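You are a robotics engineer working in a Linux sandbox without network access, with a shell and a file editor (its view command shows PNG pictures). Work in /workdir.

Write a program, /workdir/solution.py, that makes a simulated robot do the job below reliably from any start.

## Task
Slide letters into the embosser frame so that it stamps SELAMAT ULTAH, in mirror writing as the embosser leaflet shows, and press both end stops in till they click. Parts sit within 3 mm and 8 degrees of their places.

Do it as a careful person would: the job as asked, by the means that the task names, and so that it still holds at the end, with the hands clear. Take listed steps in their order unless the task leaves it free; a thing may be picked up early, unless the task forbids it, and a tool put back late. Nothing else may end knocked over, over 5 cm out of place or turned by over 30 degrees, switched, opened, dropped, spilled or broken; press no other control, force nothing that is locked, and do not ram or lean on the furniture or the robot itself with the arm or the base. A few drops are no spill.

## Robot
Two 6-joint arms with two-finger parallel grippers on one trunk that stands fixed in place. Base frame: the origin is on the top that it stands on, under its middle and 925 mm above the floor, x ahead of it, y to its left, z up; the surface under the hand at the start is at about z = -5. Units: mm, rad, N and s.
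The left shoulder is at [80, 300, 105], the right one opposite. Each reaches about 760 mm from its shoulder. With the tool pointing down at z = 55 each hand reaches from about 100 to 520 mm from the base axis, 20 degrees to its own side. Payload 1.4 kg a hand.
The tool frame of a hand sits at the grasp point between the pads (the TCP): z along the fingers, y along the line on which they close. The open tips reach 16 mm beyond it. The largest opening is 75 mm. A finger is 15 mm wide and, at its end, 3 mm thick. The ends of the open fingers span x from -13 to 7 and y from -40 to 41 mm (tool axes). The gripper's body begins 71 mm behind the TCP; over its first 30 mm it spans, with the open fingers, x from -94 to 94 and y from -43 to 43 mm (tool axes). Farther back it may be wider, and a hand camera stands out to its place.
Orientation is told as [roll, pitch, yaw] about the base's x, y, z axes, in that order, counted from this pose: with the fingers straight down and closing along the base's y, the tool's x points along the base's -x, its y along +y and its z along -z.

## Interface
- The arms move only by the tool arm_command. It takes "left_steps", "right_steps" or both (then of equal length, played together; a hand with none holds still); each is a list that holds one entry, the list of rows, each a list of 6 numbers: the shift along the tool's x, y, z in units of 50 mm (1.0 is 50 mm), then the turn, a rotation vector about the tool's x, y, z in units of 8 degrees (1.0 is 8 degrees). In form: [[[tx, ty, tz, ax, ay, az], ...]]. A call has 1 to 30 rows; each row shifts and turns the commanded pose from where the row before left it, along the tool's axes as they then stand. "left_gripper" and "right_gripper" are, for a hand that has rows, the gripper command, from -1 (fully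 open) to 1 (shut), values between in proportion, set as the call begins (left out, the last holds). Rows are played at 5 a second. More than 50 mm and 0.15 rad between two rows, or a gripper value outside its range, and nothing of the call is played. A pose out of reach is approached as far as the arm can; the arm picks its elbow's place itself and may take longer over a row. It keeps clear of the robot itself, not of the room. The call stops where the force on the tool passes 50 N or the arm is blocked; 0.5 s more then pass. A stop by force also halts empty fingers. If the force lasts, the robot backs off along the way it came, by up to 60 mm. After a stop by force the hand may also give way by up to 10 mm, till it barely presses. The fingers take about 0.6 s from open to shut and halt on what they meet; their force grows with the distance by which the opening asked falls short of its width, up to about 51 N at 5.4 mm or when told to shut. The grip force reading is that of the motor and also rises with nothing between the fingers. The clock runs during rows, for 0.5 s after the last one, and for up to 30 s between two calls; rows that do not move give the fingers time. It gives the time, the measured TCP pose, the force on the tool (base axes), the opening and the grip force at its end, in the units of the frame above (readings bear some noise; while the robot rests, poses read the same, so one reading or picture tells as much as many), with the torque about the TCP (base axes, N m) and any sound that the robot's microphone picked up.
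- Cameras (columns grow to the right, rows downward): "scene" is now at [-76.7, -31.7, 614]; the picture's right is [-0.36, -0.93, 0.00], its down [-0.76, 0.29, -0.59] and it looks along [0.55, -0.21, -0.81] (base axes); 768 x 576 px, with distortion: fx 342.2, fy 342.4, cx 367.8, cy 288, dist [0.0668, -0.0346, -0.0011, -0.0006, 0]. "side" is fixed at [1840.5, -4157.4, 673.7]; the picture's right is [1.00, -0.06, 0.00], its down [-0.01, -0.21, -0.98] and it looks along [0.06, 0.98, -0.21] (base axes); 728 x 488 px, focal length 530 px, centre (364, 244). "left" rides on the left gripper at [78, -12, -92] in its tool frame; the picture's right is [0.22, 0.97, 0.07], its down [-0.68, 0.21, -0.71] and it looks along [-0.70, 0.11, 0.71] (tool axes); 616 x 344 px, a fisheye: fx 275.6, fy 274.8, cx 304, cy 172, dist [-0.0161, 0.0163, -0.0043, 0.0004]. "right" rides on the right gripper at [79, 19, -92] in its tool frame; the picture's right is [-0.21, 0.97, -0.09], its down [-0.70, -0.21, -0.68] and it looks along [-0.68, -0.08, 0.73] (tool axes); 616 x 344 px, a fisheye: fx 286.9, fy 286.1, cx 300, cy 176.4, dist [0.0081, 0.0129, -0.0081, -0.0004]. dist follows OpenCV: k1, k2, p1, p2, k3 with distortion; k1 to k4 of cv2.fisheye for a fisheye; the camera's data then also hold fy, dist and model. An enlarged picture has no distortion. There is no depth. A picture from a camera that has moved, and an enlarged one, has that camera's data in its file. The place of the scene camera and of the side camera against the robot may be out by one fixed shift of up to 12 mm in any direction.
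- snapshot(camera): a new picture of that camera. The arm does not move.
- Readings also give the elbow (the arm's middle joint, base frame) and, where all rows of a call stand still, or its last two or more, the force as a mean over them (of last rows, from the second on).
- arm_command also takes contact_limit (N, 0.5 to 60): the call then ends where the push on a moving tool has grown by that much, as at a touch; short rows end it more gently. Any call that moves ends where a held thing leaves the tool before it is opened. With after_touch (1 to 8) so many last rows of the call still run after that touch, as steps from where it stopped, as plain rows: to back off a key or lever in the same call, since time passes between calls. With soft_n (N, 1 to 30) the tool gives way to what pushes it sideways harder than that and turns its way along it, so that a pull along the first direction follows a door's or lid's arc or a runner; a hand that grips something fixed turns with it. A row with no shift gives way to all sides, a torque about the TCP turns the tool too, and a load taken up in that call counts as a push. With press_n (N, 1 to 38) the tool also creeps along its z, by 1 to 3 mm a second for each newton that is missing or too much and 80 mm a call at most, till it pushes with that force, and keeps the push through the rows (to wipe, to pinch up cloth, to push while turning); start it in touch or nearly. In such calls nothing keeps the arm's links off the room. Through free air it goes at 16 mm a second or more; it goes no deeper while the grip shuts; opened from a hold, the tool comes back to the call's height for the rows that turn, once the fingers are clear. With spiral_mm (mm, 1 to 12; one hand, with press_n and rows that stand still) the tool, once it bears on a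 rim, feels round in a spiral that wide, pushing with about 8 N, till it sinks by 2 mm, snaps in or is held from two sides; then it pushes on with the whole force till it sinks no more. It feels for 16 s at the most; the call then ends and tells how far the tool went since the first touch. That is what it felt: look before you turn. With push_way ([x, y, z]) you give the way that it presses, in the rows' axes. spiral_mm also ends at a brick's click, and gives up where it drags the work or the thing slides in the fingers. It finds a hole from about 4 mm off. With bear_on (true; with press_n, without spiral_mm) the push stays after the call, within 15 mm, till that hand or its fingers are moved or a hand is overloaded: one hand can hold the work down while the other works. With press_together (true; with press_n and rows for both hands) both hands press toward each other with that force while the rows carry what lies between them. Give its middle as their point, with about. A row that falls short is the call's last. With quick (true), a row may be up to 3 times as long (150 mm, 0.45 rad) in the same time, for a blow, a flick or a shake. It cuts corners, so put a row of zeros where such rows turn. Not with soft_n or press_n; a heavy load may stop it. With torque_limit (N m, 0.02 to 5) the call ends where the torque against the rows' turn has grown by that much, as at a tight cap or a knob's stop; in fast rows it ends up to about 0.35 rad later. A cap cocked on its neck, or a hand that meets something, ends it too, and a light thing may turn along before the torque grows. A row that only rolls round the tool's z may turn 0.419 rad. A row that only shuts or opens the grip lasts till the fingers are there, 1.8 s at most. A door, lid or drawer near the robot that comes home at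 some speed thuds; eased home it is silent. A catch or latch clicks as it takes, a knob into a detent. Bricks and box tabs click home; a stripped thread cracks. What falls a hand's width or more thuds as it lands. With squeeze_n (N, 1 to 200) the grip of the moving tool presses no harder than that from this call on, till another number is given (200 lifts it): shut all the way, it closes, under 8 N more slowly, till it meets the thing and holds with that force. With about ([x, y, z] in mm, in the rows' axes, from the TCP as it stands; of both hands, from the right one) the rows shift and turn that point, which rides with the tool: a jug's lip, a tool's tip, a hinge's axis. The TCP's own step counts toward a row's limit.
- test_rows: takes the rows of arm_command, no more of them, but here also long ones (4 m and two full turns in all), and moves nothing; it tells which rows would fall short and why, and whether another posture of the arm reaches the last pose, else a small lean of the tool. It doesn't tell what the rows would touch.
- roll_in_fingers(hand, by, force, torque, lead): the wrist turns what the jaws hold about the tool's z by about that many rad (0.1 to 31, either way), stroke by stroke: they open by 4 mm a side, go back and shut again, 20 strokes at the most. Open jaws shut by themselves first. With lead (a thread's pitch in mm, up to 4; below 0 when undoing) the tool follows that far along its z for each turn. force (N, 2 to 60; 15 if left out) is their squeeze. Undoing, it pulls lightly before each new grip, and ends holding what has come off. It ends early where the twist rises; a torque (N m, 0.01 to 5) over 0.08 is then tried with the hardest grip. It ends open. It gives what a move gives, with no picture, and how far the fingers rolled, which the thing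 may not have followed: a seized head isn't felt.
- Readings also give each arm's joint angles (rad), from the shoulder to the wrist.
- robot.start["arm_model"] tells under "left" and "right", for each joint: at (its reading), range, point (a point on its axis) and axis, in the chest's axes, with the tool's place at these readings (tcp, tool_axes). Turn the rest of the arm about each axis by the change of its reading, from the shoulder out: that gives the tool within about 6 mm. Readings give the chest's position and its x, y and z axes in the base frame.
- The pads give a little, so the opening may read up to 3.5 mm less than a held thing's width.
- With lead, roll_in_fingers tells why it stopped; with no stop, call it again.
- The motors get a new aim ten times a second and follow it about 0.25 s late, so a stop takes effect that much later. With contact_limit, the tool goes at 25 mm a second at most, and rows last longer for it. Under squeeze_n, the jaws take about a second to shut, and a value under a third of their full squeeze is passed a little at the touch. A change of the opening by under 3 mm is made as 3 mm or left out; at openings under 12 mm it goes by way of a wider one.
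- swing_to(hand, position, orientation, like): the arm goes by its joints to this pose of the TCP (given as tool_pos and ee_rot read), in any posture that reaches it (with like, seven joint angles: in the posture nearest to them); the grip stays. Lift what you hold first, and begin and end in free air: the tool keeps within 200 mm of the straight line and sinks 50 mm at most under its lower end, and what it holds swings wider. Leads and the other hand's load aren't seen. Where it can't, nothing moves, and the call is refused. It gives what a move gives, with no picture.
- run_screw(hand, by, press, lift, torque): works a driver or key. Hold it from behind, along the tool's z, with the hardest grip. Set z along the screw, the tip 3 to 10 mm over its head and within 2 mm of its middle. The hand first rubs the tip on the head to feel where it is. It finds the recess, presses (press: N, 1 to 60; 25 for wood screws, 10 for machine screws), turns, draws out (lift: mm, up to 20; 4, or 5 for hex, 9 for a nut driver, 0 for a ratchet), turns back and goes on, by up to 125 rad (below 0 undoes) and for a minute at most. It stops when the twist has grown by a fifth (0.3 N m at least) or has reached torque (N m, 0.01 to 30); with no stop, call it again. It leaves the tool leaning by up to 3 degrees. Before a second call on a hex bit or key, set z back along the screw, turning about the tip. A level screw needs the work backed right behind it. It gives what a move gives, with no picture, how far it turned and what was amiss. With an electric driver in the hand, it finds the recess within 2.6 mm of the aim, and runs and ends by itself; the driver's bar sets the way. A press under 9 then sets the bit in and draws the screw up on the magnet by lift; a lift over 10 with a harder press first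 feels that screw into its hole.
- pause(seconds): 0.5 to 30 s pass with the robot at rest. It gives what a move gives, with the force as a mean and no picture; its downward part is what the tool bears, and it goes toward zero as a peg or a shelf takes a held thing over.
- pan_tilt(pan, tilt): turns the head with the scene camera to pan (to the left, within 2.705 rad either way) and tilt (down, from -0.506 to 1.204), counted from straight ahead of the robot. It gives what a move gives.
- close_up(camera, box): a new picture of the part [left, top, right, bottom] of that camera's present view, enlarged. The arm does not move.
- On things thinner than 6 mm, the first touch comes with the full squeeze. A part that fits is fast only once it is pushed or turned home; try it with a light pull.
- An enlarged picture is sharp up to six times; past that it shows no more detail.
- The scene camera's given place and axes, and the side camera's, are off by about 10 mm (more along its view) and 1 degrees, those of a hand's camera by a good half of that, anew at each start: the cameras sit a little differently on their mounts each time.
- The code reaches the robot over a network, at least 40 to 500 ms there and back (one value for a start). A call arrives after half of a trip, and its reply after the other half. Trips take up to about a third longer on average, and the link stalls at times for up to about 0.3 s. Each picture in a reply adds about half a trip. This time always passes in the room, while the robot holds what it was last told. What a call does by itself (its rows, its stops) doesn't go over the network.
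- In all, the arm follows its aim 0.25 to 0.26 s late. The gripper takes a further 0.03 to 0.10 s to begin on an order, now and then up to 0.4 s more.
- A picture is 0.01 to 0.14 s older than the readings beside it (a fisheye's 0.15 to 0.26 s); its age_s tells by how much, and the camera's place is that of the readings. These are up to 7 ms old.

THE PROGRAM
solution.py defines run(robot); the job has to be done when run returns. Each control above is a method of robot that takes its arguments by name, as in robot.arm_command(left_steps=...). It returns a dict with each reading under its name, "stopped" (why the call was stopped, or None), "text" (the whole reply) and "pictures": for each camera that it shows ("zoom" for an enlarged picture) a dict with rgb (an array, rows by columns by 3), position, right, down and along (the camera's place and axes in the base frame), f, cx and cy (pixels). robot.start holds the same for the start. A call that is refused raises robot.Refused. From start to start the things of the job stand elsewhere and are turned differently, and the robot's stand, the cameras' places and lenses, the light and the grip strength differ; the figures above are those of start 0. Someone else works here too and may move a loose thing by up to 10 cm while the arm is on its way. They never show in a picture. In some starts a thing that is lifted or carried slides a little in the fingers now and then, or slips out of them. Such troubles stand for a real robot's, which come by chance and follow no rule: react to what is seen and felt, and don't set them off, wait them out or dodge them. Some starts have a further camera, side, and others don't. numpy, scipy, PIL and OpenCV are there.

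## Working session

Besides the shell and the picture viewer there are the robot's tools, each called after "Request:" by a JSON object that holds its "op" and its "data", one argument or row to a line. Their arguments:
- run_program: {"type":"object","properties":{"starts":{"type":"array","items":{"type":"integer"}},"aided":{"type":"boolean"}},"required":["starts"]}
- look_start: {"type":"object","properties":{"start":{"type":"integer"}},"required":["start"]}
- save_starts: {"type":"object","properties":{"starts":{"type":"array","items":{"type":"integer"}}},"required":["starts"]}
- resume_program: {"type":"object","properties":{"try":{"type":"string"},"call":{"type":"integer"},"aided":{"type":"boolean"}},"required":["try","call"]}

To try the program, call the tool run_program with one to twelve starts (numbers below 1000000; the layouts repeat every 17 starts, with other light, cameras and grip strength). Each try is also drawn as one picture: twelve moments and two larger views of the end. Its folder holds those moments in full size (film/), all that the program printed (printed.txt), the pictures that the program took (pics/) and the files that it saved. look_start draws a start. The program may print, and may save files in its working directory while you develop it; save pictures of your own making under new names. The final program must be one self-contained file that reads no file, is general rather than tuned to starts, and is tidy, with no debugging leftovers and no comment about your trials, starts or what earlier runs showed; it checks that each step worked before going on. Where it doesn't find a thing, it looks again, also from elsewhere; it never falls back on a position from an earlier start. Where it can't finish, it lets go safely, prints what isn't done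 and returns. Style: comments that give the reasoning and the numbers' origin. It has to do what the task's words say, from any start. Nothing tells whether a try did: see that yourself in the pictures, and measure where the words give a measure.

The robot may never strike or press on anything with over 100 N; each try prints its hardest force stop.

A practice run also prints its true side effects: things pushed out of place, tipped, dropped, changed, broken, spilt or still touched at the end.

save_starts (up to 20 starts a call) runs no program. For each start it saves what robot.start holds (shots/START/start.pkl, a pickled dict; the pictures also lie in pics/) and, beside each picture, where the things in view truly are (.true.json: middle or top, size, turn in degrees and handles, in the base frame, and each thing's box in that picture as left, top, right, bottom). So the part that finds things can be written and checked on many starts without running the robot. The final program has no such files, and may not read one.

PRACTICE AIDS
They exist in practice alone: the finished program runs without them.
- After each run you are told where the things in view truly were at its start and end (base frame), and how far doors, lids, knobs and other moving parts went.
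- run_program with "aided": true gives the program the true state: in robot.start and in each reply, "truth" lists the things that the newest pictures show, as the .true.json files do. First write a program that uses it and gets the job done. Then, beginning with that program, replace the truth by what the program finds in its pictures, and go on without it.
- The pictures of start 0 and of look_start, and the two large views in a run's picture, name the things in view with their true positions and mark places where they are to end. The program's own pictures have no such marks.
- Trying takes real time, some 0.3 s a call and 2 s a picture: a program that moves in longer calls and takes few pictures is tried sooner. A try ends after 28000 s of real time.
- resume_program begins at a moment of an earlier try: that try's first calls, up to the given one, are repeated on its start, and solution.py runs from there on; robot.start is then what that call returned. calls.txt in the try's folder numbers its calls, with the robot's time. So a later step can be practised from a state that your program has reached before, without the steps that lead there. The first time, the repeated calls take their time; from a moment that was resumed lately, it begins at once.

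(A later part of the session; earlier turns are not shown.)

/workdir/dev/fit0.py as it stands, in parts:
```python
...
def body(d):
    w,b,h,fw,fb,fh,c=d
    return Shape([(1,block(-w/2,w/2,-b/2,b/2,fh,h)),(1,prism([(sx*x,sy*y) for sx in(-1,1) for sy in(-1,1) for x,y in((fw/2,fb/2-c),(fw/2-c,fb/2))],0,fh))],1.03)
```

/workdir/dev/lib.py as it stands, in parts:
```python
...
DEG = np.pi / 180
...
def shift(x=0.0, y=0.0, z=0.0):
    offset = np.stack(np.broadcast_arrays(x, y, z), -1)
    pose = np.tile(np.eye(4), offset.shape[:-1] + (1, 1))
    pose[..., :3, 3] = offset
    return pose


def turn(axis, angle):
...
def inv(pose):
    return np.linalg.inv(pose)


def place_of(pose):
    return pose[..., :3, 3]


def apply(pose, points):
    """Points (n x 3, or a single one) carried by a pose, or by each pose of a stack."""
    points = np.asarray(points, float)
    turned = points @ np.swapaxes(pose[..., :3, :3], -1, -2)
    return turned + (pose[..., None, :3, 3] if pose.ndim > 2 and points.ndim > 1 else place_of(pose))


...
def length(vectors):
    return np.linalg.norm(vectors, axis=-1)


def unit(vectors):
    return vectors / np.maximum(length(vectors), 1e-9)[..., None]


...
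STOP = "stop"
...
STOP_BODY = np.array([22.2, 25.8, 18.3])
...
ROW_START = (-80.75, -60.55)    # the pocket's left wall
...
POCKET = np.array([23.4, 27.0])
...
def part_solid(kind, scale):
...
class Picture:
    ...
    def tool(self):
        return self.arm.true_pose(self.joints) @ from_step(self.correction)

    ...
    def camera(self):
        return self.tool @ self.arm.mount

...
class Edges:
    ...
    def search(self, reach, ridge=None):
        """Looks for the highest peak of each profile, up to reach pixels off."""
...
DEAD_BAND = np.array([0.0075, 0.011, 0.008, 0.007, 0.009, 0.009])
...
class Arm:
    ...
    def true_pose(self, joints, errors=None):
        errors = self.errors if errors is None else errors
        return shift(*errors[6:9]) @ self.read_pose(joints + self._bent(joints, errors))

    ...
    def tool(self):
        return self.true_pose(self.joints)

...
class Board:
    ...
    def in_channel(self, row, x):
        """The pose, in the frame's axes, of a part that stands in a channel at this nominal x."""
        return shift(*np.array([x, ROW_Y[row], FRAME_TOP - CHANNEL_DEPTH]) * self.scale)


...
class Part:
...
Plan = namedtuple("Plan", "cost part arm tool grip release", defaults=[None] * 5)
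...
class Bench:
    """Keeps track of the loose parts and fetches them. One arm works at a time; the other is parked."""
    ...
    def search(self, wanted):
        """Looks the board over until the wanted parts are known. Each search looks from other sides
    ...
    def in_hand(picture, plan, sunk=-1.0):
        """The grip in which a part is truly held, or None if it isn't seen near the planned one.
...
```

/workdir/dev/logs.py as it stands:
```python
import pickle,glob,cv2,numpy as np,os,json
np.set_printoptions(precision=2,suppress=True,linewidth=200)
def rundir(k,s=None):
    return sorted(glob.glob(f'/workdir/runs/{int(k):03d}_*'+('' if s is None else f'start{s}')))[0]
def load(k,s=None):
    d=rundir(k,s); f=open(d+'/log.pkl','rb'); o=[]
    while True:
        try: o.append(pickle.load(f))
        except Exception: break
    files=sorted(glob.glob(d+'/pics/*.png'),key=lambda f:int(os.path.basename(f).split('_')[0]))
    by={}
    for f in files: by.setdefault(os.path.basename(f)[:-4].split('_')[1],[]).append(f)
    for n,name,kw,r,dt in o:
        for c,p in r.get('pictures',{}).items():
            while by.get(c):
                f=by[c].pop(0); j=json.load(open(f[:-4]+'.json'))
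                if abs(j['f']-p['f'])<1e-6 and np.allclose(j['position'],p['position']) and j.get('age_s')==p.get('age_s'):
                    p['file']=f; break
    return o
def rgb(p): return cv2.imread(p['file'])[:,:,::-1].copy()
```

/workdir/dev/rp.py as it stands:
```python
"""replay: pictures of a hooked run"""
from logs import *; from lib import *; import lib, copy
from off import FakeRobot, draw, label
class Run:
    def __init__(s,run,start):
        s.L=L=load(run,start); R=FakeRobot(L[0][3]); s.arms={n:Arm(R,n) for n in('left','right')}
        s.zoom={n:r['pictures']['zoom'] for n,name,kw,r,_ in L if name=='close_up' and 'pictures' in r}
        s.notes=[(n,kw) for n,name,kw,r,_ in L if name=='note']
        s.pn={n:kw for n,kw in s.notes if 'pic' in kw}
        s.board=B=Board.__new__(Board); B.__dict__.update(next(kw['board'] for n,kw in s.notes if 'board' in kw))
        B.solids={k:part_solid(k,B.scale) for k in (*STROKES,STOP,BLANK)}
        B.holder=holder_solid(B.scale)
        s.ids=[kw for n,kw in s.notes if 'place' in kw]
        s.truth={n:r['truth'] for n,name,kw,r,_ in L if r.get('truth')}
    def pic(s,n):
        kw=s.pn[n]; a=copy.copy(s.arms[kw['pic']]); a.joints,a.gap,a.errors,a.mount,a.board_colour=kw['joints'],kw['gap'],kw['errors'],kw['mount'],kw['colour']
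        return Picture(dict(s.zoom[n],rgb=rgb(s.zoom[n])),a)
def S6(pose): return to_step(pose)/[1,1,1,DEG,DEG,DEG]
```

View /workdir/view/a.png

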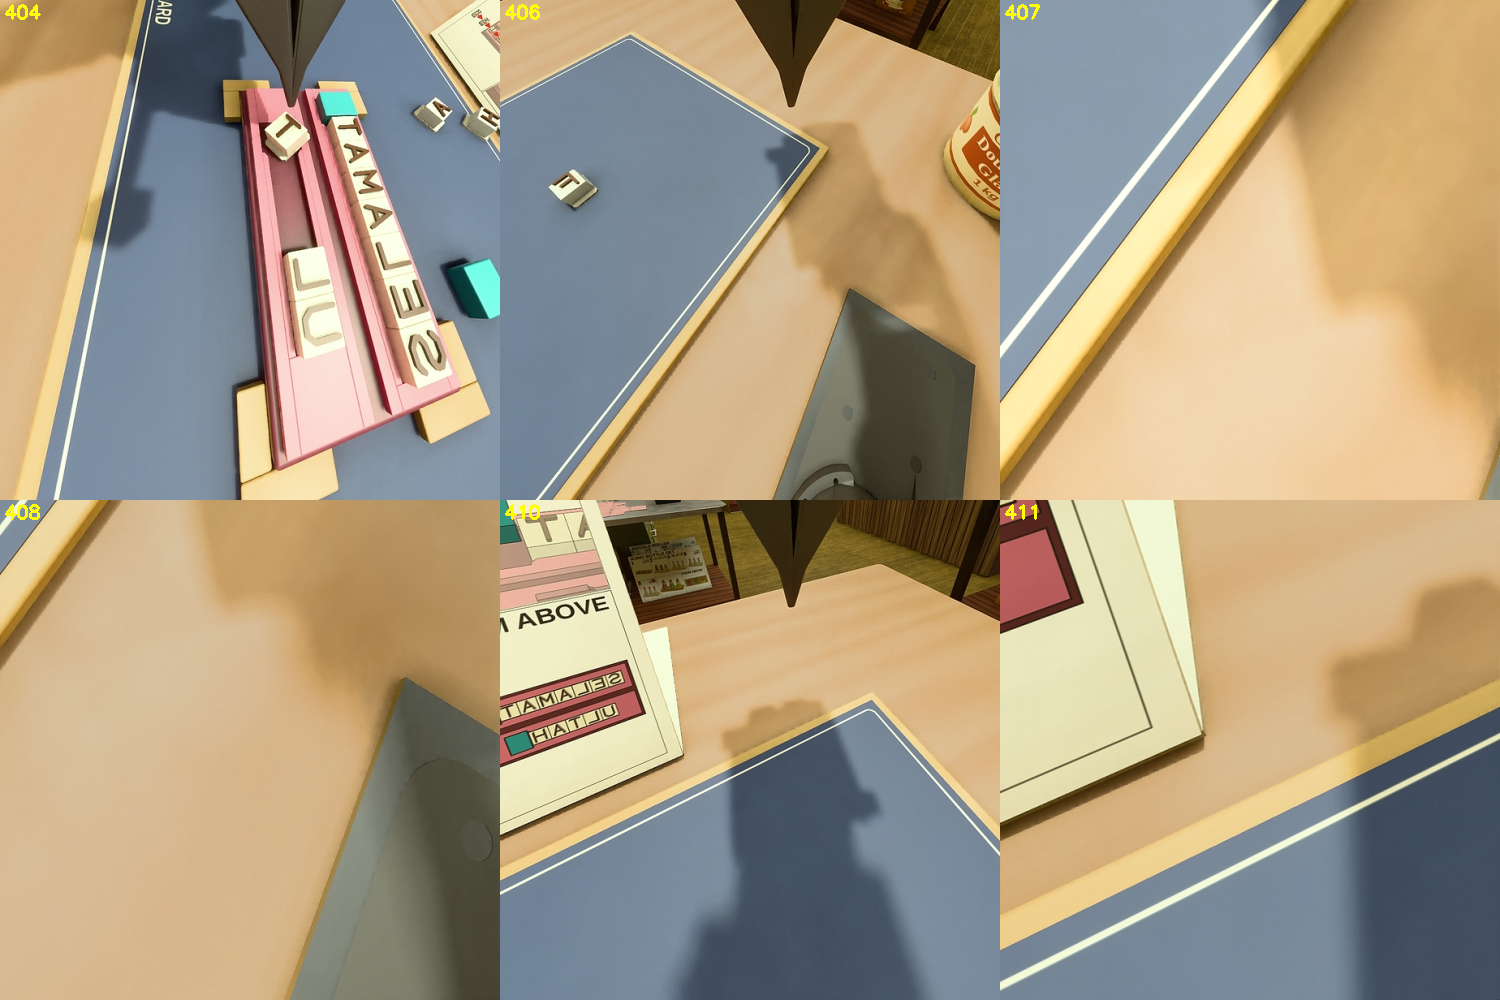

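```bash
cd /workdir/dev && cat > stat.py <<'E'
import sys,re,glob,numpy as np
np.set_printoptions(precision=1,suppress=True,linewidth=200)
for d in sorted(glob.glob(f'/workdir/runs/{int(sys.argv[1]):03d}_*')):
    L=[l for l in open(d+'/dev.txt') if 'identify' not in l]; sl={'left':[],'right':[]}; tries=[]; fin=[]; cur=None
    for l in L:
        m=re.search(r'pick (\w+) (\w+).*to frame',l)
        if m: cur=[m[1],m[2],[],0]; tries.append(cur)
        m=re.search(r'held slip \[(.*?)\].*rel \[(.*?)\]',l)
        if m and cur: cur[2].append((np.array(m[1].split(),float),np.array(m[2].split(),float)))
        if ' part ' in l and cur: cur[3]+=1
    for k,a,h,p in tries:
        if h: sl[a].append(h[0][0]); fin.append(h[-1][1])
    fin=np.array([f for f in fin if f[2]<6])
    print(d.split('_')[1],' '.join(k[0]+a[0]+str((len(h)-1)//2)+('/%d'%p if p>(1 if k=='stop' else 2) else '') for k,a,h,p in tries))
    print('    ',*[f'{a[0]} z {np.mean(v,0)[1]:.1f} {np.min(v,0)[1]:.1f}..{np.max(v,0)[1]:.1f} x {np.min(v,0)[0]:.1f}..{np.max(v,0)[0]:.1f}' for a,v in sl.items() if v],'final',fin.min(0)[:3],fin.max(0)[:3])
E
mv stat.py stats.py; python3 stats.py 16; for s in 11 12 15; do ./lg 16 $s | grep -m1 -B5 -A4 TROUBLE; echo; done
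```

```text
start0 Sl1 Er1 Lr1 Ar1 Ml2 Ar1 Tr1 sl1 Ur1 Lr1 Tr1 Ar1 Hr1 sl1
     l z -1.4 -4.5..1.3 x -3.1..1.4 r z 0.2 -0.9..1.0 x -1.8..2.6 final [-1.9 -0.7 -1.1] [4.4 1.1 2.8]
start11 Sr1 Er1 Ll1 Ar1 Ml1 Al2 Tl1 sr1 Ul2 Ll1 Tl2 Al1 Hr1 sl1/2
     l z -0.3 -1.3..1.1 x -0.6..1.8 r z -1.9 -4.8..0.0 x -4.0..-0.5 final [-2.9 -0.1 -2. ] [4.8 1.3 4.2]
start12 Sl1 El1 Ll1 Ar1 Mr1 Ar1 Tl2 sr1/2 Ur1 Ll1 Tr1 Al1 Hl1 sr1
     l z -0.2 -0.8..0.7 x -0.1..1.0 r z -0.2 -3.5..2.1 x -2.2..0.6 final [-0.9 -0.3 -1.7] [3.5 1.  3. ]
start14 Sl1 El1 Ll1 Al1 Ml2 Ar4 Tr2 sl1 Ul1 Ll1 Tr1 Al1 Hl1 sr1
     l z -0.0 -1.6..1.5 x -1.3..1.7 r z 0.1 -1.3..1.1 x -4.6..1.2 final [-4.2  0.1 -2. ] [4.8 1.3 2.3]
start15 Sr1 Er1 Lr1 Ar1 Mr1 Ar1 Tr1 sl0 sl3 Ur1 Lr1 Tl1 Ar1 Hl1 sr1
     l z -0.6 -1.4..0.6 x -0.2..3.0 r z 0.4 -1.7..1.8 x -2.6..0.7 final [-2.8 -0.5 -3.4] [4.7 1.2 4.6]
start16 Sr1 Er1 Lr1 Ar1 Al-1 Al-1 Al-1 Al-1 Al-1
     r z 0.4 -0.8..1.4 x -0.3..0.4 final [-0.4 -0.6 -0.8] [5.1 0.7 2.5]
start2 Sr1 El1 Ll1 Ar3 Ml1 Ar1 Tl1 sl2 Ul1 Ll1 Tl1 Al1 Hr1 sl1
     l z 0.2 -0.7..1.6 x -3.4..1.3 r z -0.7 -2.8..0.4 x -3.5..1.3 final [-0.1  0.1 -1. ] [3.5 1.1 3.5]
start3 Sr1 Er1 Lr1 Ar1 Mr1 Al1 Ar-1 Ar-1 Ar-1
     l z 2.9 2.9..2.9 x 1.4..1.4 r z 0.4 -0.5..1.7 x 0.0..2.0 final [-1.1  0.1 -1.2] [3.3 0.8 0.4]
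start8 Sl1 El1 Lr1 Ar1 Mr1 Al1 Tr1 sr1 Ur1 Lr1 Tl1 Ar1 Hr1 sl2
     l z 0.0 -0.8..0.8 x -0.6..1.6 r z -0.3 -2.7..1.5 x -2.4..1.8 final [-1.6 -1.1 -1. ] [4.5 1.5 3. ]
start9 Sr1 Er1 Lr1 Ar2 Mr1 Ar1 Tr1 sr1 Ur1 Lr1 Tr-1
     r z -0.2 -1.1..0.7 x -1.9..2.4 final [-4.9 -0.9 -1. ] [4.9 1.  2.1]
[545] pick stop left [476.8 56.3 24.2] tilt 17 cost 0.6 to frame
[553] held slip [1.8 -1.3 2.1] rel [-6.2 3. 23.1 10.5 -3.7 0.2] F [1.8, -0.9, 1.0] [0.81, 0.86]
[555] held slip [2.3 -1.6 2.2] rel [-4.8 4.4 13.7 9.5 -6.9 0.8] F [1.9, -4.1, 0.1] [0.71, 0.88]
[558] held slip [4.5 -3. 1.1] rel [4.8 0.7 0.6 -0.1 -1.4 -0.5] F [-1.2, 1.0, -1.6] [0.76, 0.88]
[563] part stop left -1.3 [0.3 0. 0.7 0.1 1. 1.9] [0.89, 0.95, 0.82]
[570] TROUBLE the end stop doesn't click
[573] part stop left -1.2 [-1.1 -0. 0.7 0.2 1. 1.5] [0.91, 0.92, 0.85]
[577] heard: snap [-0.2, 0.6, 22.7]

[273] pick stop right [420.2 -61.5 25.8] tilt 8 cost 0.1 to frame
[280] held slip [-2.2 -3.5 -1.8] rel [-6.5 3. 24. 9.7 -9.2 0.6] F [1.8, 2.5, 0.4] [0.74, 0.94]
[282] held slip [-1.4 -2.8 -2.2] rel [-3.4 2.6 13.4 9.9 -7.5 0.2] F [1.2, 2.0, 0.5] [0.7, 0.93]
[285] held slip [0.2 -1.3 2.6] rel [0.6 -0.1 1.8 0. 5. 0.1] F [-0.5, 1.3, -0.1] [0.72, 0.92]
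[290] part stop right 0.9 [-0.5 0.3 0.3 0.6 -0.7 1.3] [0.96, 0.99, 0.83]
[297] TROUBLE the end stop doesn't click
[301] part stop right 0.9 [1.1 -0.2 1.4 0.2 0.7 -0.5] [0.95, 0.93, 0.85]
[305] heard: snap [-0.4, -0.1, 24.3]
[309] pick U right [384.5 17.9 24.7] tilt 8 cost 0.2 to frame
[315] held slip [0.2 -0.3 -1.7] rel [-2.5 4.6 30.3 10. -8.6 -0.2] F [1.4, 1.7, -0.3] [0.72, 0.88]

[280] part T right 19.3 [1.7 0.5 -0.8 0.3 0.5 0.5] [0.96, 0.89, 0.73]
[286] part T right 0.2 [-0.5 0.7 -0.8 0.4 0.1 0.] [0.92, 0.97, 0.88]
[290] pick stop left [394. 116.3 28.9] tilt 12 cost 0.5 to frame
[295] held slip [0.9 -0.8 2.5] rel [-2.3 5. 30.8 11. -4.5 0.2] F [-1.2, 1.9, 0.1] [0.81, 0.8]
[297] NO FRAME 0.6
[297] TROUBLE the frame isn't seen in its place
[297] held FAIL 23.0 [0.83, 0.6]
[308] pick stop left [394.6 120. 29.4] tilt 12 cost 0.5 to frame
[315] held slip [3. -1.4 2.5] rel [-3.1 2.8 25.6 10.3 -3.9 0.] F [-2.1, 1.7, -0.7] [0.8, 0.84]
[317] held slip [2.2 -0.8 2.8] rel [-6.5 3.8 10. 9.5 -6.2 0.6] F [2.4, -3.5, 0.2] [0.76, 0.64]
```

```bash
cd /workdir/dev && cat > t_held.py <<'E'
"""error of the held part against the frame, by truth"""
from rp import *; import sys,pickle
np.set_printoptions(precision=2,suppress=True,linewidth=200)
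rows=[]
for arg in sys.argv[1:]:
    run,st=map(int,arg.split(':')); R=Run(run,st); B=R.board
    fits={}
    for n,kw in R.notes:
        if 'cls' in kw: fits.setdefault((kw['fit'],kw['cls']),[]).append(kw)
    fr=None
    for n,kw in R.notes:
        if 'held' not in kw: continue
        n=kw['held']; T=R.truth.get(n,[]); fr=next((o for o in T if o['name']=='embosser frame'),fr)
        if (n,'frame') not in fits or (n,'part') not in fits or fr is None: continue
        f,p=(max(fits[n,c],key=lambda k:k['share']) for c in('frame','part'))
        if f['share']<0.6: continue
        W=inv(shift(*fr['centre'])@turn(Z,fr['yaw']*DEG)@shift(z=-10*B.scale[2]))
        c=[0,0,(9.15 if kw['kind']=='stop' else 11)*B.scale[2]]
        seen,plan=(apply(inv(f['pose'])@q,c) for q in(p['pose'],inv(R.pn[n]['mount'])@inv(kw['grip'])))
        t=min((apply(W,o['centre']) for o in T if 'centre' in o),key=lambda t:length(t-seen))
        if length(t-seen)>9: continue
        ray=unit(place_of(inv(f['pose']))-seen)
        rows.append((arg+R.pn[n]['pic'][0],kw['kind'],bool(kw['sunk']),(seen-t)@ray,(plan-t)@ray,length(np.cross(seen-t,ray)),length(np.cross(plan-t,ray))))
for stop in(0,1):
  for sunk in(0,1):
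    A=np.array([r[3:] for r in rows if (r[1]=='stop')==stop and r[2]==sunk])
    print('stop',stop,'sunk',sunk,len(A),'mean',A.mean(0),'rms',np.sqrt((A**2).mean(0)),'mix',[np.sqrt(((k*A[:,0]+(1-k)*A[:,1])**2).mean()).round(2) for k in(.25,.5,.75)],'max',np.abs(A).max(0))
for a in sorted({r[0] for r in rows}):
    print(a,*[np.array([r[3:5] for r in rows if r[0]==a and (r[1]=='stop')==stop and r[2]==sunk]).reshape(-1,2).mean(0).round(1) for stop in(0,1) for sunk in (0,1)])
E
python3 t_held.py 16:0 16:2 16:3 16:8 16:9 16:11 16:12 16:14 16:15 16:16 2>&1 | grep -v -e Warn -e 'ret =' -e 'print(a'
```

```text
stop 0 sunk 0 219 mean [-0.5  -0.42  0.68  0.9 ] rms [1.05 1.25 0.76 1.05] mix [np.float64(1.08), np.float64(0.98), np.float64(0.97)] max [3.68 4.45 1.73 3.51]
stop 0 sunk 1 116 mean [-1.22 -0.56  0.73  0.92] rms [2.93 1.26 0.81 1.07] mix [np.float64(1.37), np.float64(1.77), np.float64(2.32)] max [7.55 4.31 2.04 3.45]
stop 1 sunk 0 35 mean [-2.9  -0.49  0.58  1.14] rms [3.03 1.96 0.68 1.3 ] mix [np.float64(1.81), np.float64(1.99), np.float64(2.44)] max [5.32 5.69 1.4  2.86]
stop 1 sunk 1 19 mean [-1.65 -0.26  0.61  1.15] rms [2.53 1.94 0.66 1.28] mix [np.float64(1.64), np.float64(1.66), np.float64(2.0)] max [5.94 5.17 1.17 3.06]
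16:0l [ 0.4 -0.8] [-3.  -0.8] [-2.8  0.5] [-3.4  0.9]
16:0r [-0.2 -0.3] [ 0.6 -0.9] [nan nan] [nan nan]
16:11l [-1.  -0.8] [-2.4 -0.6] [-3.3 -0.5] [-4.8  0.7]
16:11r [-0.2  1.8] [-1.3  1.7] [-3.5  2.4] [-0.8  1.9]
16:12l [-1.5 -0.9] [-2.4 -1. ] [nan nan] [nan nan]
16:12r [ 0.1 -1. ] [ 1.3 -1.3] [-2.9  0.9] [-0.4  0.9]
16:14l [-0.9 -0.3] [-3.4 -0.3] [-3.  -0.9] [-0.1 -0.5]
16:14r [ 0.  -0.4] [-5.5 -0.7] [-2.1 -0.1] [1.  1.9]
16:15l [-1.7 -1.5] [-1.   0.3] [-3.  -0.4] [-3.6  0.1]
16:15r [-0.  -0.8] [ 0.7 -0.9] [-5.1 -2.5] [-3.3 -0.8]
16:16r [-0.3 -0.8] [ 0.3 -0.3] [nan nan] [nan nan]
16:2l [-1.2 -0.8] [-2.2 -1.4] [-2.7 -3.9] [-0.9 -4.1]
16:2r [-1.1  0.6] [-1.1  0.1] [nan nan] [nan nan]
16:3l [-1.4 -2. ] [-1.5 -2.3] [nan nan] [nan nan]
16:3r [-0.8 -1.3] [-1.4 -1.6] [nan nan] [nan nan]
16:8l [-0.3 -0.1] [-2.2  0.2] [-2.5 -0.7] [-1.2 -0.4]
16:8r [0.5 0.6] [1.3 0.4] [-2.3  1.4] [1.5 1.5]
16:9r [-0.2 -0.1] [ 0.1 -0.6] [-2.4  0.7] [-1.3 -0.3]
```

```bash
cd /workdir/dev && cat > t_held2.py <<'E'
"""error of the held part against the frame, by truth; refits the stop"""
from rp import *; import sys,pickle
np.set_printoptions(precision=2,suppress=True,linewidth=200)
rows=[];stops=[]
for arg in sys.argv[1:]:
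    run,st=map(int,arg.split(':')); R=Run(run,st); B=R.board
    fits={}
    for n,kw in R.notes:
        if 'cls' in kw: fits.setdefault((kw['fit'],kw['cls']),[]).append(kw)
    fr=None
    for n,kw in R.notes:
        if 'held' not in kw: continue
        n=kw['held']; T=R.truth.get(n,[]); fr=next((o for o in T if o['name']=='embosser frame'),fr)
        if (n,'frame') not in fits or (n,'part') not in fits or fr is None: continue
        f,p=(max(fits[n,c],key=lambda k:k['share']) for c in('frame','part'))
        if f['share']<0.6: continue
        if not kw['sunk']: prev=p['pose']
        W=inv(shift(*fr['centre'])@turn(Z,fr['yaw']*DEG)@shift(z=-10*B.scale[2]))
        c=[0,0,(9.15 if kw['kind']=='stop' else 11)*B.scale[2]]
        seen=apply(inv(f['pose'])@prev,c)
        t=min((apply(W,o['centre']) for o in T if 'centre' in o),key=lambda t:length(t-seen))
        if length(t-seen)>9: continue
        if kw['sunk']:
            pk=min((B.in_channel(k,ROW_START[k]+POCKET[X]/2) for k in(0,1)),key=lambda q:abs(q[1,3]-t[1]))
            rows.append((kw['kind'],seen-t,apply(inv(pk),t)-c,arg,n))
        elif kw['kind']=='stop':
            pic=R.pic(n); e=[]
            for body in([22.2,25.8,18.3],[21.8,25.4,18.0],[21.6,25.2,17.8]):
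                lib.STOP_BODY[:]=body; B.solids[STOP]=part_solid(STOP,B.scale)
                g=Bench.in_hand(pic,Plan(0,Part(STOP,np.eye(4),B),pic.arm,None,kw['grip']))
                s=apply(inv(f['pose'])@inv(pic.arm.mount)@inv(g),[0,0,body[2]/2*B.scale[2]]); e.append((s-t)@unit(place_of(inv(f['pose']))-s))
            stops.append(e)
A=np.array([r[1] for r in rows if r[0]!='stop']); print(A.mean(0),A.std(0),np.abs(A).max(0))
print(np.mean(stops,0),np.std(stops,0))
A=np.array([r[2] for r in rows]); print('true rel x',np.percentile(A[:,0],[0,10,50,90,100]),'z',np.sort(A[:,2]).round(0)[-30:])
for r in rows:
    if r[2][2]>1.8 or r[2][0]>2.2: print(r)
E
python3 t_held2.py 16:0 16:2 16:3 16:8 16:9 16:11 16:12 16:14 16:15 16:16
```

```text
[ 0.06 -0.02 -0.13] [0.97 0.57 0.71] [3.01 1.38 2.24]
[-2.85 -0.89  0.44] [0.93 0.95 0.95]
true rel x [-3.68 -0.86  0.72  2.27  4.43] z [3. 3. 3. 3. 3. 4. 4. 4. 4. 4. 4. 4. 4. 4. 4. 4. 4. 4. 5. 5. 5. 5. 6. 6. 6. 6. 6. 7. 7. 7.]
('L', array([-0.34,  0.02,  0.31]), array([ 2.29,  0.25, -0.02]), '16:0', 173)
('M', array([0.59, 1.01, 1.  ]), array([ 0.29, -0.75,  2.98]), '16:0', 237)
('M', array([-0.92, -1.22,  0.2 ]), array([0.74, 1.54, 1.98]), '16:0', 243)
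('stop', array([ 2.06, -0.93, -0.93]), array([-0.26,  1.56,  3.96]), '16:0', 342)
('H', array([-1.18,  0.21, -0.74]), array([ 2.56, -0.25,  0.98]), '16:0', 529)
('stop', array([ 2.07, -0.18, -0.73]), array([0.13, 0.66, 2.96]), '16:0', 563)
('E', array([ 0.08,  0.47, -0.17]), array([ 0.89, -0.29,  3.16]), '16:2', 116)
('A', array([-1.74, -0.09, -0.76]), array([-0.32,  2.63,  6.16]), '16:2', 185)
('A', array([-1.54,  1.14, -0.78]), array([ 1.89, -0.22,  6.16]), '16:2', 191)
('M', array([ 0.61,  0.62, -0.68]), array([-0.11, -0.36,  3.16]), '16:2', 237)
('A', array([-0.22,  0.27,  0.09]), array([ 2.89, -0.15,  0.16]), '16:2', 266)
('T', array([ 1.45,  0.96, -0.99]), array([-1.1 , -0.43,  2.16]), '16:2', 306)
('stop', array([ 1.62,  1.19, -1.22]), array([ 0.89, -0.29,  4.86]), '16:2', 331)
('stop', array([ 1.88,  0.96, -1.17]), array([-0.11, -0.36,  2.86]), '16:2', 337)
('U', array([ 0.94, -0.43, -0.42]), array([-0.25,  0.53,  4.16]), '16:2', 374)
('L', array([ 1.85,  0.46, -1.63]), array([-0.25,  0.53,  2.16]), '16:2', 419)
('A', array([ 1.93,  0.25, -1.48]), array([-0.25,  0.53,  2.16]), '16:2', 572)
('stop', array([ 2.73,  1.24, -1.89]), array([-0.18, -0.47,  2.86]), '16:2', 642)
('E', array([-0.95, -0.51,  0.15]), array([ 3.83,  0.74, -0.  ]), '16:3', 135)
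('L', array([-1.11,  0.13, -0.72]), array([ 2.83,  0.74, -0.  ]), '16:3', 165)
('A', array([-0.12, -0.3 ,  0.38]), array([0.07, 0.59, 1.8 ]), '16:8', 248)
('stop', array([-1.71,  0.19, -1.56]), array([0.07, 0.59, 2.41]), '16:8', 303)
('T', array([ 0.91, -1.04,  0.32]), array([-1.31,  1.23,  1.8 ]), '16:8', 396)
('stop', array([ 1.89, -0.36, -1.24]), array([-2.31,  1.21,  6.41]), '16:8', 474)
('E', array([-0.72, -0.55, -0.45]), array([3.12, 0.64, 0.33]), '16:9', 124)
('A', array([-0.18,  0.2 ,  0.43]), array([ 2.23, -0.45,  0.33]), '16:9', 197)
('T', array([-0.5 , -0.55, -0.12]), array([3.12, 0.64, 0.33]), '16:9', 296)
('stop', array([-2.71,  0.57, -3.22]), array([0.14, 0.33, 1.87]), '16:9', 320)
('L', array([-2.56, -0.02, -0.64]), array([2.6 , 0.21, 1.33]), '16:9', 370)
('L', array([ 0.73, -0.18,  0.21]), array([0.75, 0.3 , 3.65]), '16:11', 153)
('M', array([ 0.78, -0.15, -0.9 ]), array([0.09, 0.4 , 2.65]), '16:11', 225)
('A', array([ 0.89, -0.34, -0.47]), array([2.13, 1.33, 6.65]), '16:11', 267)
('A', array([ 0.95,  0.06, -0.4 ]), array([-0.25,  0.31,  3.65]), '16:11', 273)
('U', array([ 0.98, -0.4 , -0.85]), array([2.43, 1.23, 5.65]), '16:11', 367)
('U', array([ 0.64, -0.29, -1.21]), array([0.78, 0.54, 4.65]), '16:11', 373)
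('L', array([ 0.49, -0.48,  0.19]), array([0.78, 0.54, 3.65]), '16:11', 414)
('T', array([ 0.36, -0.38,  0.33]), array([1.78, 0.52, 2.65]), '16:11', 456)
('T', array([ 0.09, -0.  , -0.12]), array([1.4 , 0.26, 3.65]), '16:11', 462)
('A', array([ 0.75, -0.09, -0.15]), array([0.4 , 0.3 , 2.65]), '16:11', 502)
('stop', array([ 2.04, -1.09, -1.2 ]), array([0.43, 1.3 , 3.15]), '16:11', 558)
('S', array([ 0.13, -0.22, -0.68]), array([1.25, 0.35, 3.73]), '16:12', 83)
('E', array([ 1.37,  1.38, -0.97]), array([-0.09, -0.71,  2.73]), '16:12', 111)
('L', array([ 0.79,  1.21, -0.72]), array([ 0.91, -0.66,  3.73]), '16:12', 139)
('T', array([-0.68, -0.29, -0.14]), array([3.8 , 1.49, 5.73]), '16:12', 251)
('U', array([-0.32, -0.01, -0.83]), array([2.38, 0.26, 0.73]), '16:12', 320)
('L', array([ 1.54, -0.38, -2.12]), array([0.35, 1.19, 3.73]), '16:12', 362)
('A', array([ 2.  , -0.34, -1.29]), array([0.35, 1.19, 3.73]), '16:12', 429)
('M', array([ 3.01,  0.44, -2.15]), array([-0.11,  0.35,  2.53]), '16:14', 240)
('A', array([-1.05, -0.27, -0.01]), array([2.32, 0.58, 0.53]), '16:14', 273)
('A', array([-1.14,  0.03,  0.34]), array([-0.68,  3.58,  6.53]), '16:14', 279)
('T', array([-0.21, -0.24,  0.34]), array([-3.68,  0.58,  6.53]), '16:14', 318)
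('stop', array([ 2.11, -0.05, -1.2 ]), array([0.32, 0.58, 2.44]), '16:14', 350)
('L', array([-0.17, -0.16, -0.45]), array([2.73, 0.45, 0.65]), '16:15', 164)
('stop', array([ 2.04,  0.23, -1.72]), array([0.75, 0.21, 4.28]), '16:15', 320)
('stop', array([ 1.82, -0.13, -1.57]), array([1.62, 1.32, 5.28]), '16:15', 326)
('stop', array([ 1.86,  0.37, -1.67]), array([0.75, 0.21, 4.28]), '16:15', 332)
('L', array([0.  , 0.07, 0.15]), array([4.43, 0.14, 0.65]), '16:15', 387)
('T', array([ 0.06, -0.56, -0.28]), array([0.34, 0.65, 3.65]), '16:15', 416)
('H', array([-0.47, -0.67,  0.8 ]), array([1.33, 0.77, 4.65]), '16:15', 470)
('stop', array([-2.81,  0.16, -1.05]), array([0.34, 0.65, 2.28]), '16:15', 499)
('E', array([ 0.06,  0.14, -0.08]), array([ 1.91, -0.38,  1.88]), '16:16', 137)
```

```bash
cd /workdir/dev && cat > t_dip.py <<'E'
from rp import *; import sys
np.set_printoptions(precision=1,suppress=True,linewidth=200)
for arg in sys.argv[1:]:
    run,st=map(int,arg.split(':')); R=Run(run,st); B=R.board; rep={n:r for n,name,kw,r,_ in R.L if name=='arm_command'}
    mv={n:kw for n,kw in R.notes if 'move' in kw}; fits={}
    for n,kw in R.notes:
        if 'cls' in kw: fits.setdefault((kw['fit'],kw['cls']),[]).append(kw)
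    print(arg,'depth',round(7*B.scale[2],1))
    for n,kw in R.notes:
        if 'held' not in kw or (kw['held'],'frame') not in fits: continue
        n=kw['held']; p=R.pic(n); a=p.arm
        f,q=(max(fits[n,c],key=lambda k:k['share']) for c in('frame','part'))
        if not kw['sunk']: F0=p.camera@f['pose']; held=a.mount@q['pose']; continue
        F1=p.camera@f['pose']; pk=B.in_channel(int(kw['filled']>7),ROW_START[int(kw['filled']>7)]+11.7)
        rel=lambda F,j: place_of(inv(F@pk)@a.true_pose(j)@held)
        m0,m1=mv[n-2],mv[n-1]
        print(n,kw['kind'][0],a.name[0],'tilt',round(np.arccos(-p.tool[2,2])/DEG),'touch',rel(F0,m0['joints']),'Fz',rep[n-2][a.name+'_ft_force'][2],'aim',rel(F0,m1['path'][-1]),'read',rel(F0,m1['joints']),'seen',rel(F1,m1['joints']),'F',rep[n-1][a.name+'_ft_force'],'db',(m1['db']/DEAD_BAND))
E
python3 t_dip.py 16:12 16:11 16:14 | sed 's/  */ /g; s/\[ /[/g; s/ \]/]/g'
```

```text
16:12 depth 5.6
83 S l tilt 6 touch [3.5 6. 4.5] Fz 2.1 aim [-0.7 -0.7 -2.9] read [0.3 -0.1 1.2] seen [1.4 0.2 3.1] F [-1.8, 2.1, -0.9] db [1. 1.2 1.2 0.9 1.1 0.9]
111 E l tilt 7 touch [2.9 7.4 5.1] Fz 3.3 aim [-0.6 -0.6 -3.1] read [-0.3 0.1 0.8] seen [1.3 0.7 1.8] F [-1.8, 1.6, -0.7] db [1. 1.2 1.2 1. 1.1 0.9]
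139 L l tilt 7 touch [3.5 6.9 5.3] Fz 3.7 aim [-0.7 -0.7 -2.9] read [0.4 0.4 2.6] seen [1.7 0.6 3.] F [2.1, -6.2, 0.4] db [1.1 1.3 1.2 1. 1.1 0.9]
168 A r tilt 1 touch [4.1 2.4 5.5] Fz 7.2 aim [0.1 -0.6 -1.4] read [0.6 -1. 0.5] seen [1.5 0.2 1.] F [-1.3, -1.8, -1.2] db [0.9 1. 1.2 0.9 1.1 0.9]
198 M r tilt 3 touch [3.3 3.1 6.] Fz 5.7 aim [0.2 -0.7 -1.9] read [-3.1 -0.4 1.5] seen [-0.5 0.2 0.9] F [0.5, 2.3, -0.1] db [1. 1.2 1.3 0.9 1. 0.9]
225 A r tilt 4 touch [3.4 2.4 5.8] Fz 5.7 aim [0.2 -0.7 -1.9] read [-1.5 -1.1 1.] seen [1. 0.2 0.6] F [-0.1, 0.6, -1.3] db [1. 1.1 1.3 1. 1.1 1.]
251 T l tilt 7 touch [3.5 5.9 5.7] Fz 5.5 aim [-0.7 -0.7 -2.9] read [0.9 0.8 4.6] seen [3.2 1.3 5.6] F [0.3, 0.3, -1.3] db [1.1 1.3 1.2 1. 1.1 0.9]
257 T l tilt 6 touch [4. 4.9 4.8] Fz 3.7 aim [-0.5 -0.6 -3.1] read [-0. -0.8 -0.9] seen [1. 0.5 -0.1] F [-2.1, 2.0, -1.8] db [1.1 1.3 1.2 1. 1.1 0.9]
285 s r tilt 11 touch [-1.1 4.7 2.2] Fz 5.4 aim [-1.1 -0.4 -3.5] read [-5.3 -0.4 -0.8] seen [-3.1 1. -1.2] F [-0.5, 1.3, -0.1] db [1. 1.4 1.5 1.2 1. 1.]
320 U r tilt 6 touch [3.7 3.2 5.1] Fz 6.5 aim [0.7 -0.9 -1.6] read [1.4 -0.5 0.2] seen [2.2 0.2 -0.1] F [0.0, 1.2, -2.0] db [0.9 1.3 1.6 1.3 1. 1.1]
362 L l tilt 7 touch [5. 6. 5.2] Fz 1.7 aim [-0.8 -0.6 -2.8] read [0.8 -0. 1.1] seen [1.9 0.9 1.6] F [1.8, -2.9, 1.6] db [1.2 1.3 1.1 1. 1. 0.8]
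388 T r tilt 4 touch [4.2 2.4 5.9] Fz 5.2 aim [0.3 -0.7 -1.6] read [0.4 -0.8 0.6] seen [2.2 0.2 0.8] F [-2.0, 0.1, -1.0] db [1. 1.2 1.5 1.2 1. 1.1]
429 A l tilt 6 touch [4.9 5.7 5.3] Fz 2.2 aim [-0.7 -0.5 -2.8] read [0.4 -0.4 2.] seen [2.4 0.9 2.4] F [-1.8, 1.5, -1.8] db [1.2 1.3 1. 0.8 1. 0.9]
474 H l tilt 6 touch [4.6 5.9 4.6] Fz 2.2 aim [-0.5 -0.2 -3.3] read [-1.6 -0.6 -1.1] seen [0.7 0.9 -0.5] F [-0.9, 2.1, -0.8] db [1.1 1.3 1.1 0.8 1. 0.8]
504 s r tilt 3 touch [1.1 5.2 4.7] Fz 1.2 aim [0.2 -0.6 -1.6] read [-2.6 0.5 -0.7] seen [-1.9 1. -1.] F [-0.7, 1.6, -1.6] db [1. 1.1 1.3 1.1 1.1 1.]
16:11 depth 5.7
88 S r tilt 9 touch [3.7 2.5 3.3] Fz 7.1 aim [0.8 -1.1 -2.8] read [-0.2 -1.7 -0.8] seen [1.5 -0.4 0.1] F [-1.5, -0.3, -1.0] db [1.1 1.1 1. 1.3 1. 0.9]
123 E r tilt 12 touch [3.2 1.5 3.8] Fz 4.9 aim [1.1 -1.2 -2.8] read [-0.7 -0.5 -1.6] seen [2.2 0.2 0.1] F [-0.6, 0.6, -1.0] db [1.1 1.2 1.1 1.3 1. 0.9]
153 L l tilt 6 touch [4.1 5.8 6.4] Fz 4.5 aim [-0.5 -0.8 -2.7] read [-0.2 0.7 3.1] seen [1.5 0.2 3.9] F [-1.2, 0.9, -0.2] db [0.9 1.1 1.2 1.1 1.1 0.9]
185 A r tilt 8 touch [5.2 1.2 5.8] Fz 5.9 aim [0.9 -1. -2.5] read [-0.5 -0.9 -0.9] seen [1.8 0.1 0.1] F [1.9, 1.8, -0.2] db [1.1 1.3 1.3 1.2 0.9 0.8]
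225 M l tilt 6 touch [3.9 5.9 5.6] Fz 4.6 aim [-0.5 -0.8 -2.7] read [-0.5 -0.7 1.1] seen [0.9 0.3 1.8] F [-1.5, 1.1, -0.8] db [0.9 1.2 1.3 1.1 1.1 0.9]
267 A l tilt 7 touch [4.3 6.6 5.9] Fz 5.6 aim [-0.5 -0.8 -2.7] read [1.2 -0.4 5.] seen [3.1 1.1 6.2] F [-3.8, 3.3, -0.6] db [0.9 1.2 1.5 1.3 1.1 1.]
273 A l tilt 7 touch [5.1 6.1 5.4] Fz 4.9 aim [-0.5 -0.8 -2.7] read [1.1 0.1 2.3] seen [0.8 0.4 3.3] F [-2.7, 1.9, -0.7] db [0.9 1.3 1.6 1.3 1.1 1.]
299 T l tilt 10 touch [2.9 5.5 5.5] Fz 4.0 aim [-1. -1. -2.7] read [-1.5 -0.4 0.7] seen [0.3 0.3 1.6] F [-2.5, 1.7, -1.9] db [0.9 1.3 1.5 1.4 1.1 1.]
326 s r tilt 9 touch [-0.6 4.3 4.2] Fz 0.7 aim [0.7 -1. -2.8] read [-4. -1.2 -1.4] seen [-2.6 0.8 -1.6] F [-0.5, 0.7, -1.9] db [1.1 1.3 1.3 1.2 1.1 0.9]
367 U l tilt 8 touch [4. 4.7 4.4] Fz 4.4 aim [-0.7 -0.7 -2.5] read [3.3 1.9 4.4] seen [3.5 0.9 4.8] F [-1.2, -0.2, 0.2] db [1. 1.3 1.5 1.4 1.1 1.]
373 U l tilt 7 touch [4.3 5. 5.5] Fz 5.2 aim [-0.7 -0.8 -2.5] read [1. -0.1 3.8] seen [1.5 0.3 3.4] F [-3.7, 3.3, -1.8] db [0.9 1.3 1.5 1.4 1.1 1.]
414 L l tilt 7 touch [4.5 6.6 5.3] Fz 4.5 aim [-0.6 -0.7 -2.5] read [0.2 0.2 3.2] seen [1.4 0.1 3.8] F [-1.3, 2.1, -1.3] db [1. 1.3 1.5 1.3 1.1 1.]
456 T l tilt 7 touch [4.7 5.2 6.3] Fz 4.9 aim [-0.9 -0.8 -2.4] read [0.4 0.1 3.8] seen [2.2 0.1 3.] F [1.7, -2.5, -0.4] db [1. 1.3 1.5 1.2 1. 1.]
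462 T l tilt 7 touch [2.1 4.1 5.7] Fz 4.5 aim [-0.7 -0.8 -2.5] read [1.5 -0.6 3.6] seen [1.6 0.2 3.5] F [-3.0, 1.7, 0.3] db [1. 1.3 1.6 1.2 1. 1.]
502 A l tilt 7 touch [3.6 5.1 5.1] Fz 2.6 aim [-0.7 -0.7 -2.5] read [0.1 -1.1 2.2] seen [1.3 0.2 2.5] F [-2.2, 2.0, -1.4] db [1. 1.2 1.6 1.1 1. 1.1]
529 H r tilt 19 touch [3.2 2. 3.7] Fz 6.2 aim [1.7 -1.5 -2.6] read [-2.5 0.4 0.5] seen [1.7 0.2 0.8] F [-0.7, 1.2, -0.9] db [1.1 1.4 1.6 0.9 1.1 0.9]
558 s l tilt 19 touch [4.1 4.2 4.7] Fz 2.4 aim [-2. -1.2 -2.8] read [0.6 -0.6 1.4] seen [2.5 0.2 1.9] F [-1.2, 1.0, -1.6] db [1. 1.2 1.4 1.2 1.1 1.1]
16:14 depth 7.2
96 S l tilt 18 touch [3.8 5.7 7.6] Fz 1.4 aim [-1.2 -1.5 -2.6] read [-1.6 -0.5 1.8] seen [-0.1 0.4 1.9] F [-2.8, 1.2, -1.6] db [0.9 1.1 0.9 1. 0.9 1.]
139 E l tilt 6 touch [2.9 4.7 5.4] Fz 4.3 aim [-0.3 -1.2 -2.5] read [-2.2 -1.1 0.2] seen [-0.1 0.3 -0.4] F [-1.1, 0.1, -0.5] db [1. 1.1 1.1 1.1 0.8 1.]
172 L l tilt 10 touch [3.1 5.5 7.5] Fz 3.7 aim [-0.6 -1.2 -2.5] read [-1.9 0.1 1.3] seen [0.7 0.3 0.5] F [-1.0, 1.5, -1.6] db [1. 1.1 1.1 1.1 0.8 0.9]
201 A l tilt 6 touch [3.2 5.9 6.5] Fz 2.7 aim [-0.2 -1.2 -2.5] read [-0.9 -0.4 1.4] seen [0.3 0.4 1.] F [-1.3, 0.4, -1.7] db [1.1 1.1 1.2 1.2 0.8 0.9]
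240 M l tilt 6 touch [5.5 6. 4.9] Fz 3.4 aim [1.8 -0.5 -4.] read [2.6 0.8 0.6] seen [3.1 0.9 0.4] F [-1.5, 1.2, -0.8] db [1.1 1.2 1.3 1.2 0.8 0.9]
246 M l tilt 7 touch [2.1 5.4 5.4] Fz 2.9 aim [-0.3 -1.2 -2.5] read [-0.5 -0.1 1.8] seen [0.7 0.3 1.3] F [-1.3, 0.3, -1.2] db [1.1 1.3 1.3 1.2 0.8 0.9]
273 A r tilt 22 touch [2. 2. 5.6] Fz 2.8 aim [2.1 -1.4 -4.2] read [-0.7 0.3 -0.1] seen [1.3 0.3 0.5] F [-0.6, -0.7, -1.4] db [1.1 1. 1.2 1.1 1. 1.]
279 A r tilt 19 touch [1.5 2.7 9.1] Fz 0.6 aim [2. -1.2 -4.3] read [-1.5 2. 5.5] seen [-1.3 3.7 6.9] F [2.6, 3.5, 1.4] db [1.1 1.1 1.2 1.2 1. 0.9]
285 A r tilt 22 touch [1.4 1.3 5.1] Fz 2.0 aim [2.1 -1.4 -4.2] read [-1.1 0.2 -0.7] seen [-0.8 0.2 0.2] F [-2.6, -1.8, -1.4] db [1.1 1.1 1.2 1.3 0.9 0.9]
291 A r tilt 19 touch [2.2 1.7 6.6] Fz 3.4 aim [1.9 -1.2 -4.4] read [-1.7 -1.7 -0.9] seen [-1.1 0.2 -0.1] F [-2.6, -1.3, -1.2] db [1.1 1.1 1.1 1.2 1. 0.9]
318 T r tilt 22 touch [2. 4. 6.6] Fz 1.8 aim [2. -1.3 -4.2] read [-5.9 -0.5 5.3] seen [-4.1 0.4 6.9] F [0.6, 0.4, 1.0] db [1.2 1.1 1. 1.1 1. 0.9]
324 T r tilt 21 touch [1.3 2.5 6.1] Fz 3.5 aim [2. -1.3 -4.2] read [-0.5 -0.3 0.2] seen [-0.6 0.3 1.2] F [-3.9, -4.1, -1.9] db [1.2 1.1 1. 1.2 1. 0.9]
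350 s l tilt 22 touch [3.1 4.9 6.] Fz 4.3 aim [-1.5 -1.7 -2.7] read [-0.7 -1.1 1.3] seen [2.4 0.5 1.2] F [-1.7, 1.0, -1.5] db [1. 1.4 1.3 1.2 0.8 0.9]
386 U l tilt 5 touch [4. 5.1 6.1] Fz 5.1 aim [-0.3 -1. -2.2] read [0.4 -1. 0.3] seen [0.2 0.3 -0.] F [-1.5, 1.7, -1.6] db [1. 1.4 1.3 1.2 0.9 0.8]
430 L l tilt 3 touch [4.4 5.4 6.9] Fz 3.4 aim [-0.1 -0.8 -2.2] read [-0.7 -1. 1.1] seen [0.7 0.3 0.3] F [-1.3, 0.0, -1.1] db [1. 1.3 1.3 1.4 0.8 0.8]
458 T r tilt 15 touch [3. 3.6 5.7] Fz 4.5 aim [2. -1. -3.2] read [-2.4 0.6 -0.3] seen [1.6 0.2 1.] F [2.4, 4.5, 1.3] db [1.3 1. 1.1 1.3 1. 1.]
500 A l tilt 5 touch [4.9 5.5 6.7] Fz 4.5 aim [-0.2 -0.9 -2.3] read [0.1 -1.1 1.3] seen [1.4 0.4 0.8] F [2.3, -2.1, -0.7] db [1. 1.5 1.2 1.4 0.7 0.9]
529 H l tilt 21 touch [2.5 4.6 6.2] Fz 6.9 aim [-1.6 -1.6 -2.6] read [-0.9 -0.9 0.9] seen [-0. 0.4 1.6] F [-0.3, 0.4, -1.7] db [1. 1.5 1.4 1.3 0.8 0.9]
557 s r tilt 24 touch [2. 3. 5.4] Fz 5.3 aim [2.4 -1.5 -3.8] read [-0.8 0.6 0.9] seen [1.7 0.1 1.8] F [0.1, 0.9, 0.0] db [1.3 1.2 1.1 1.1 1. 0.9]
```

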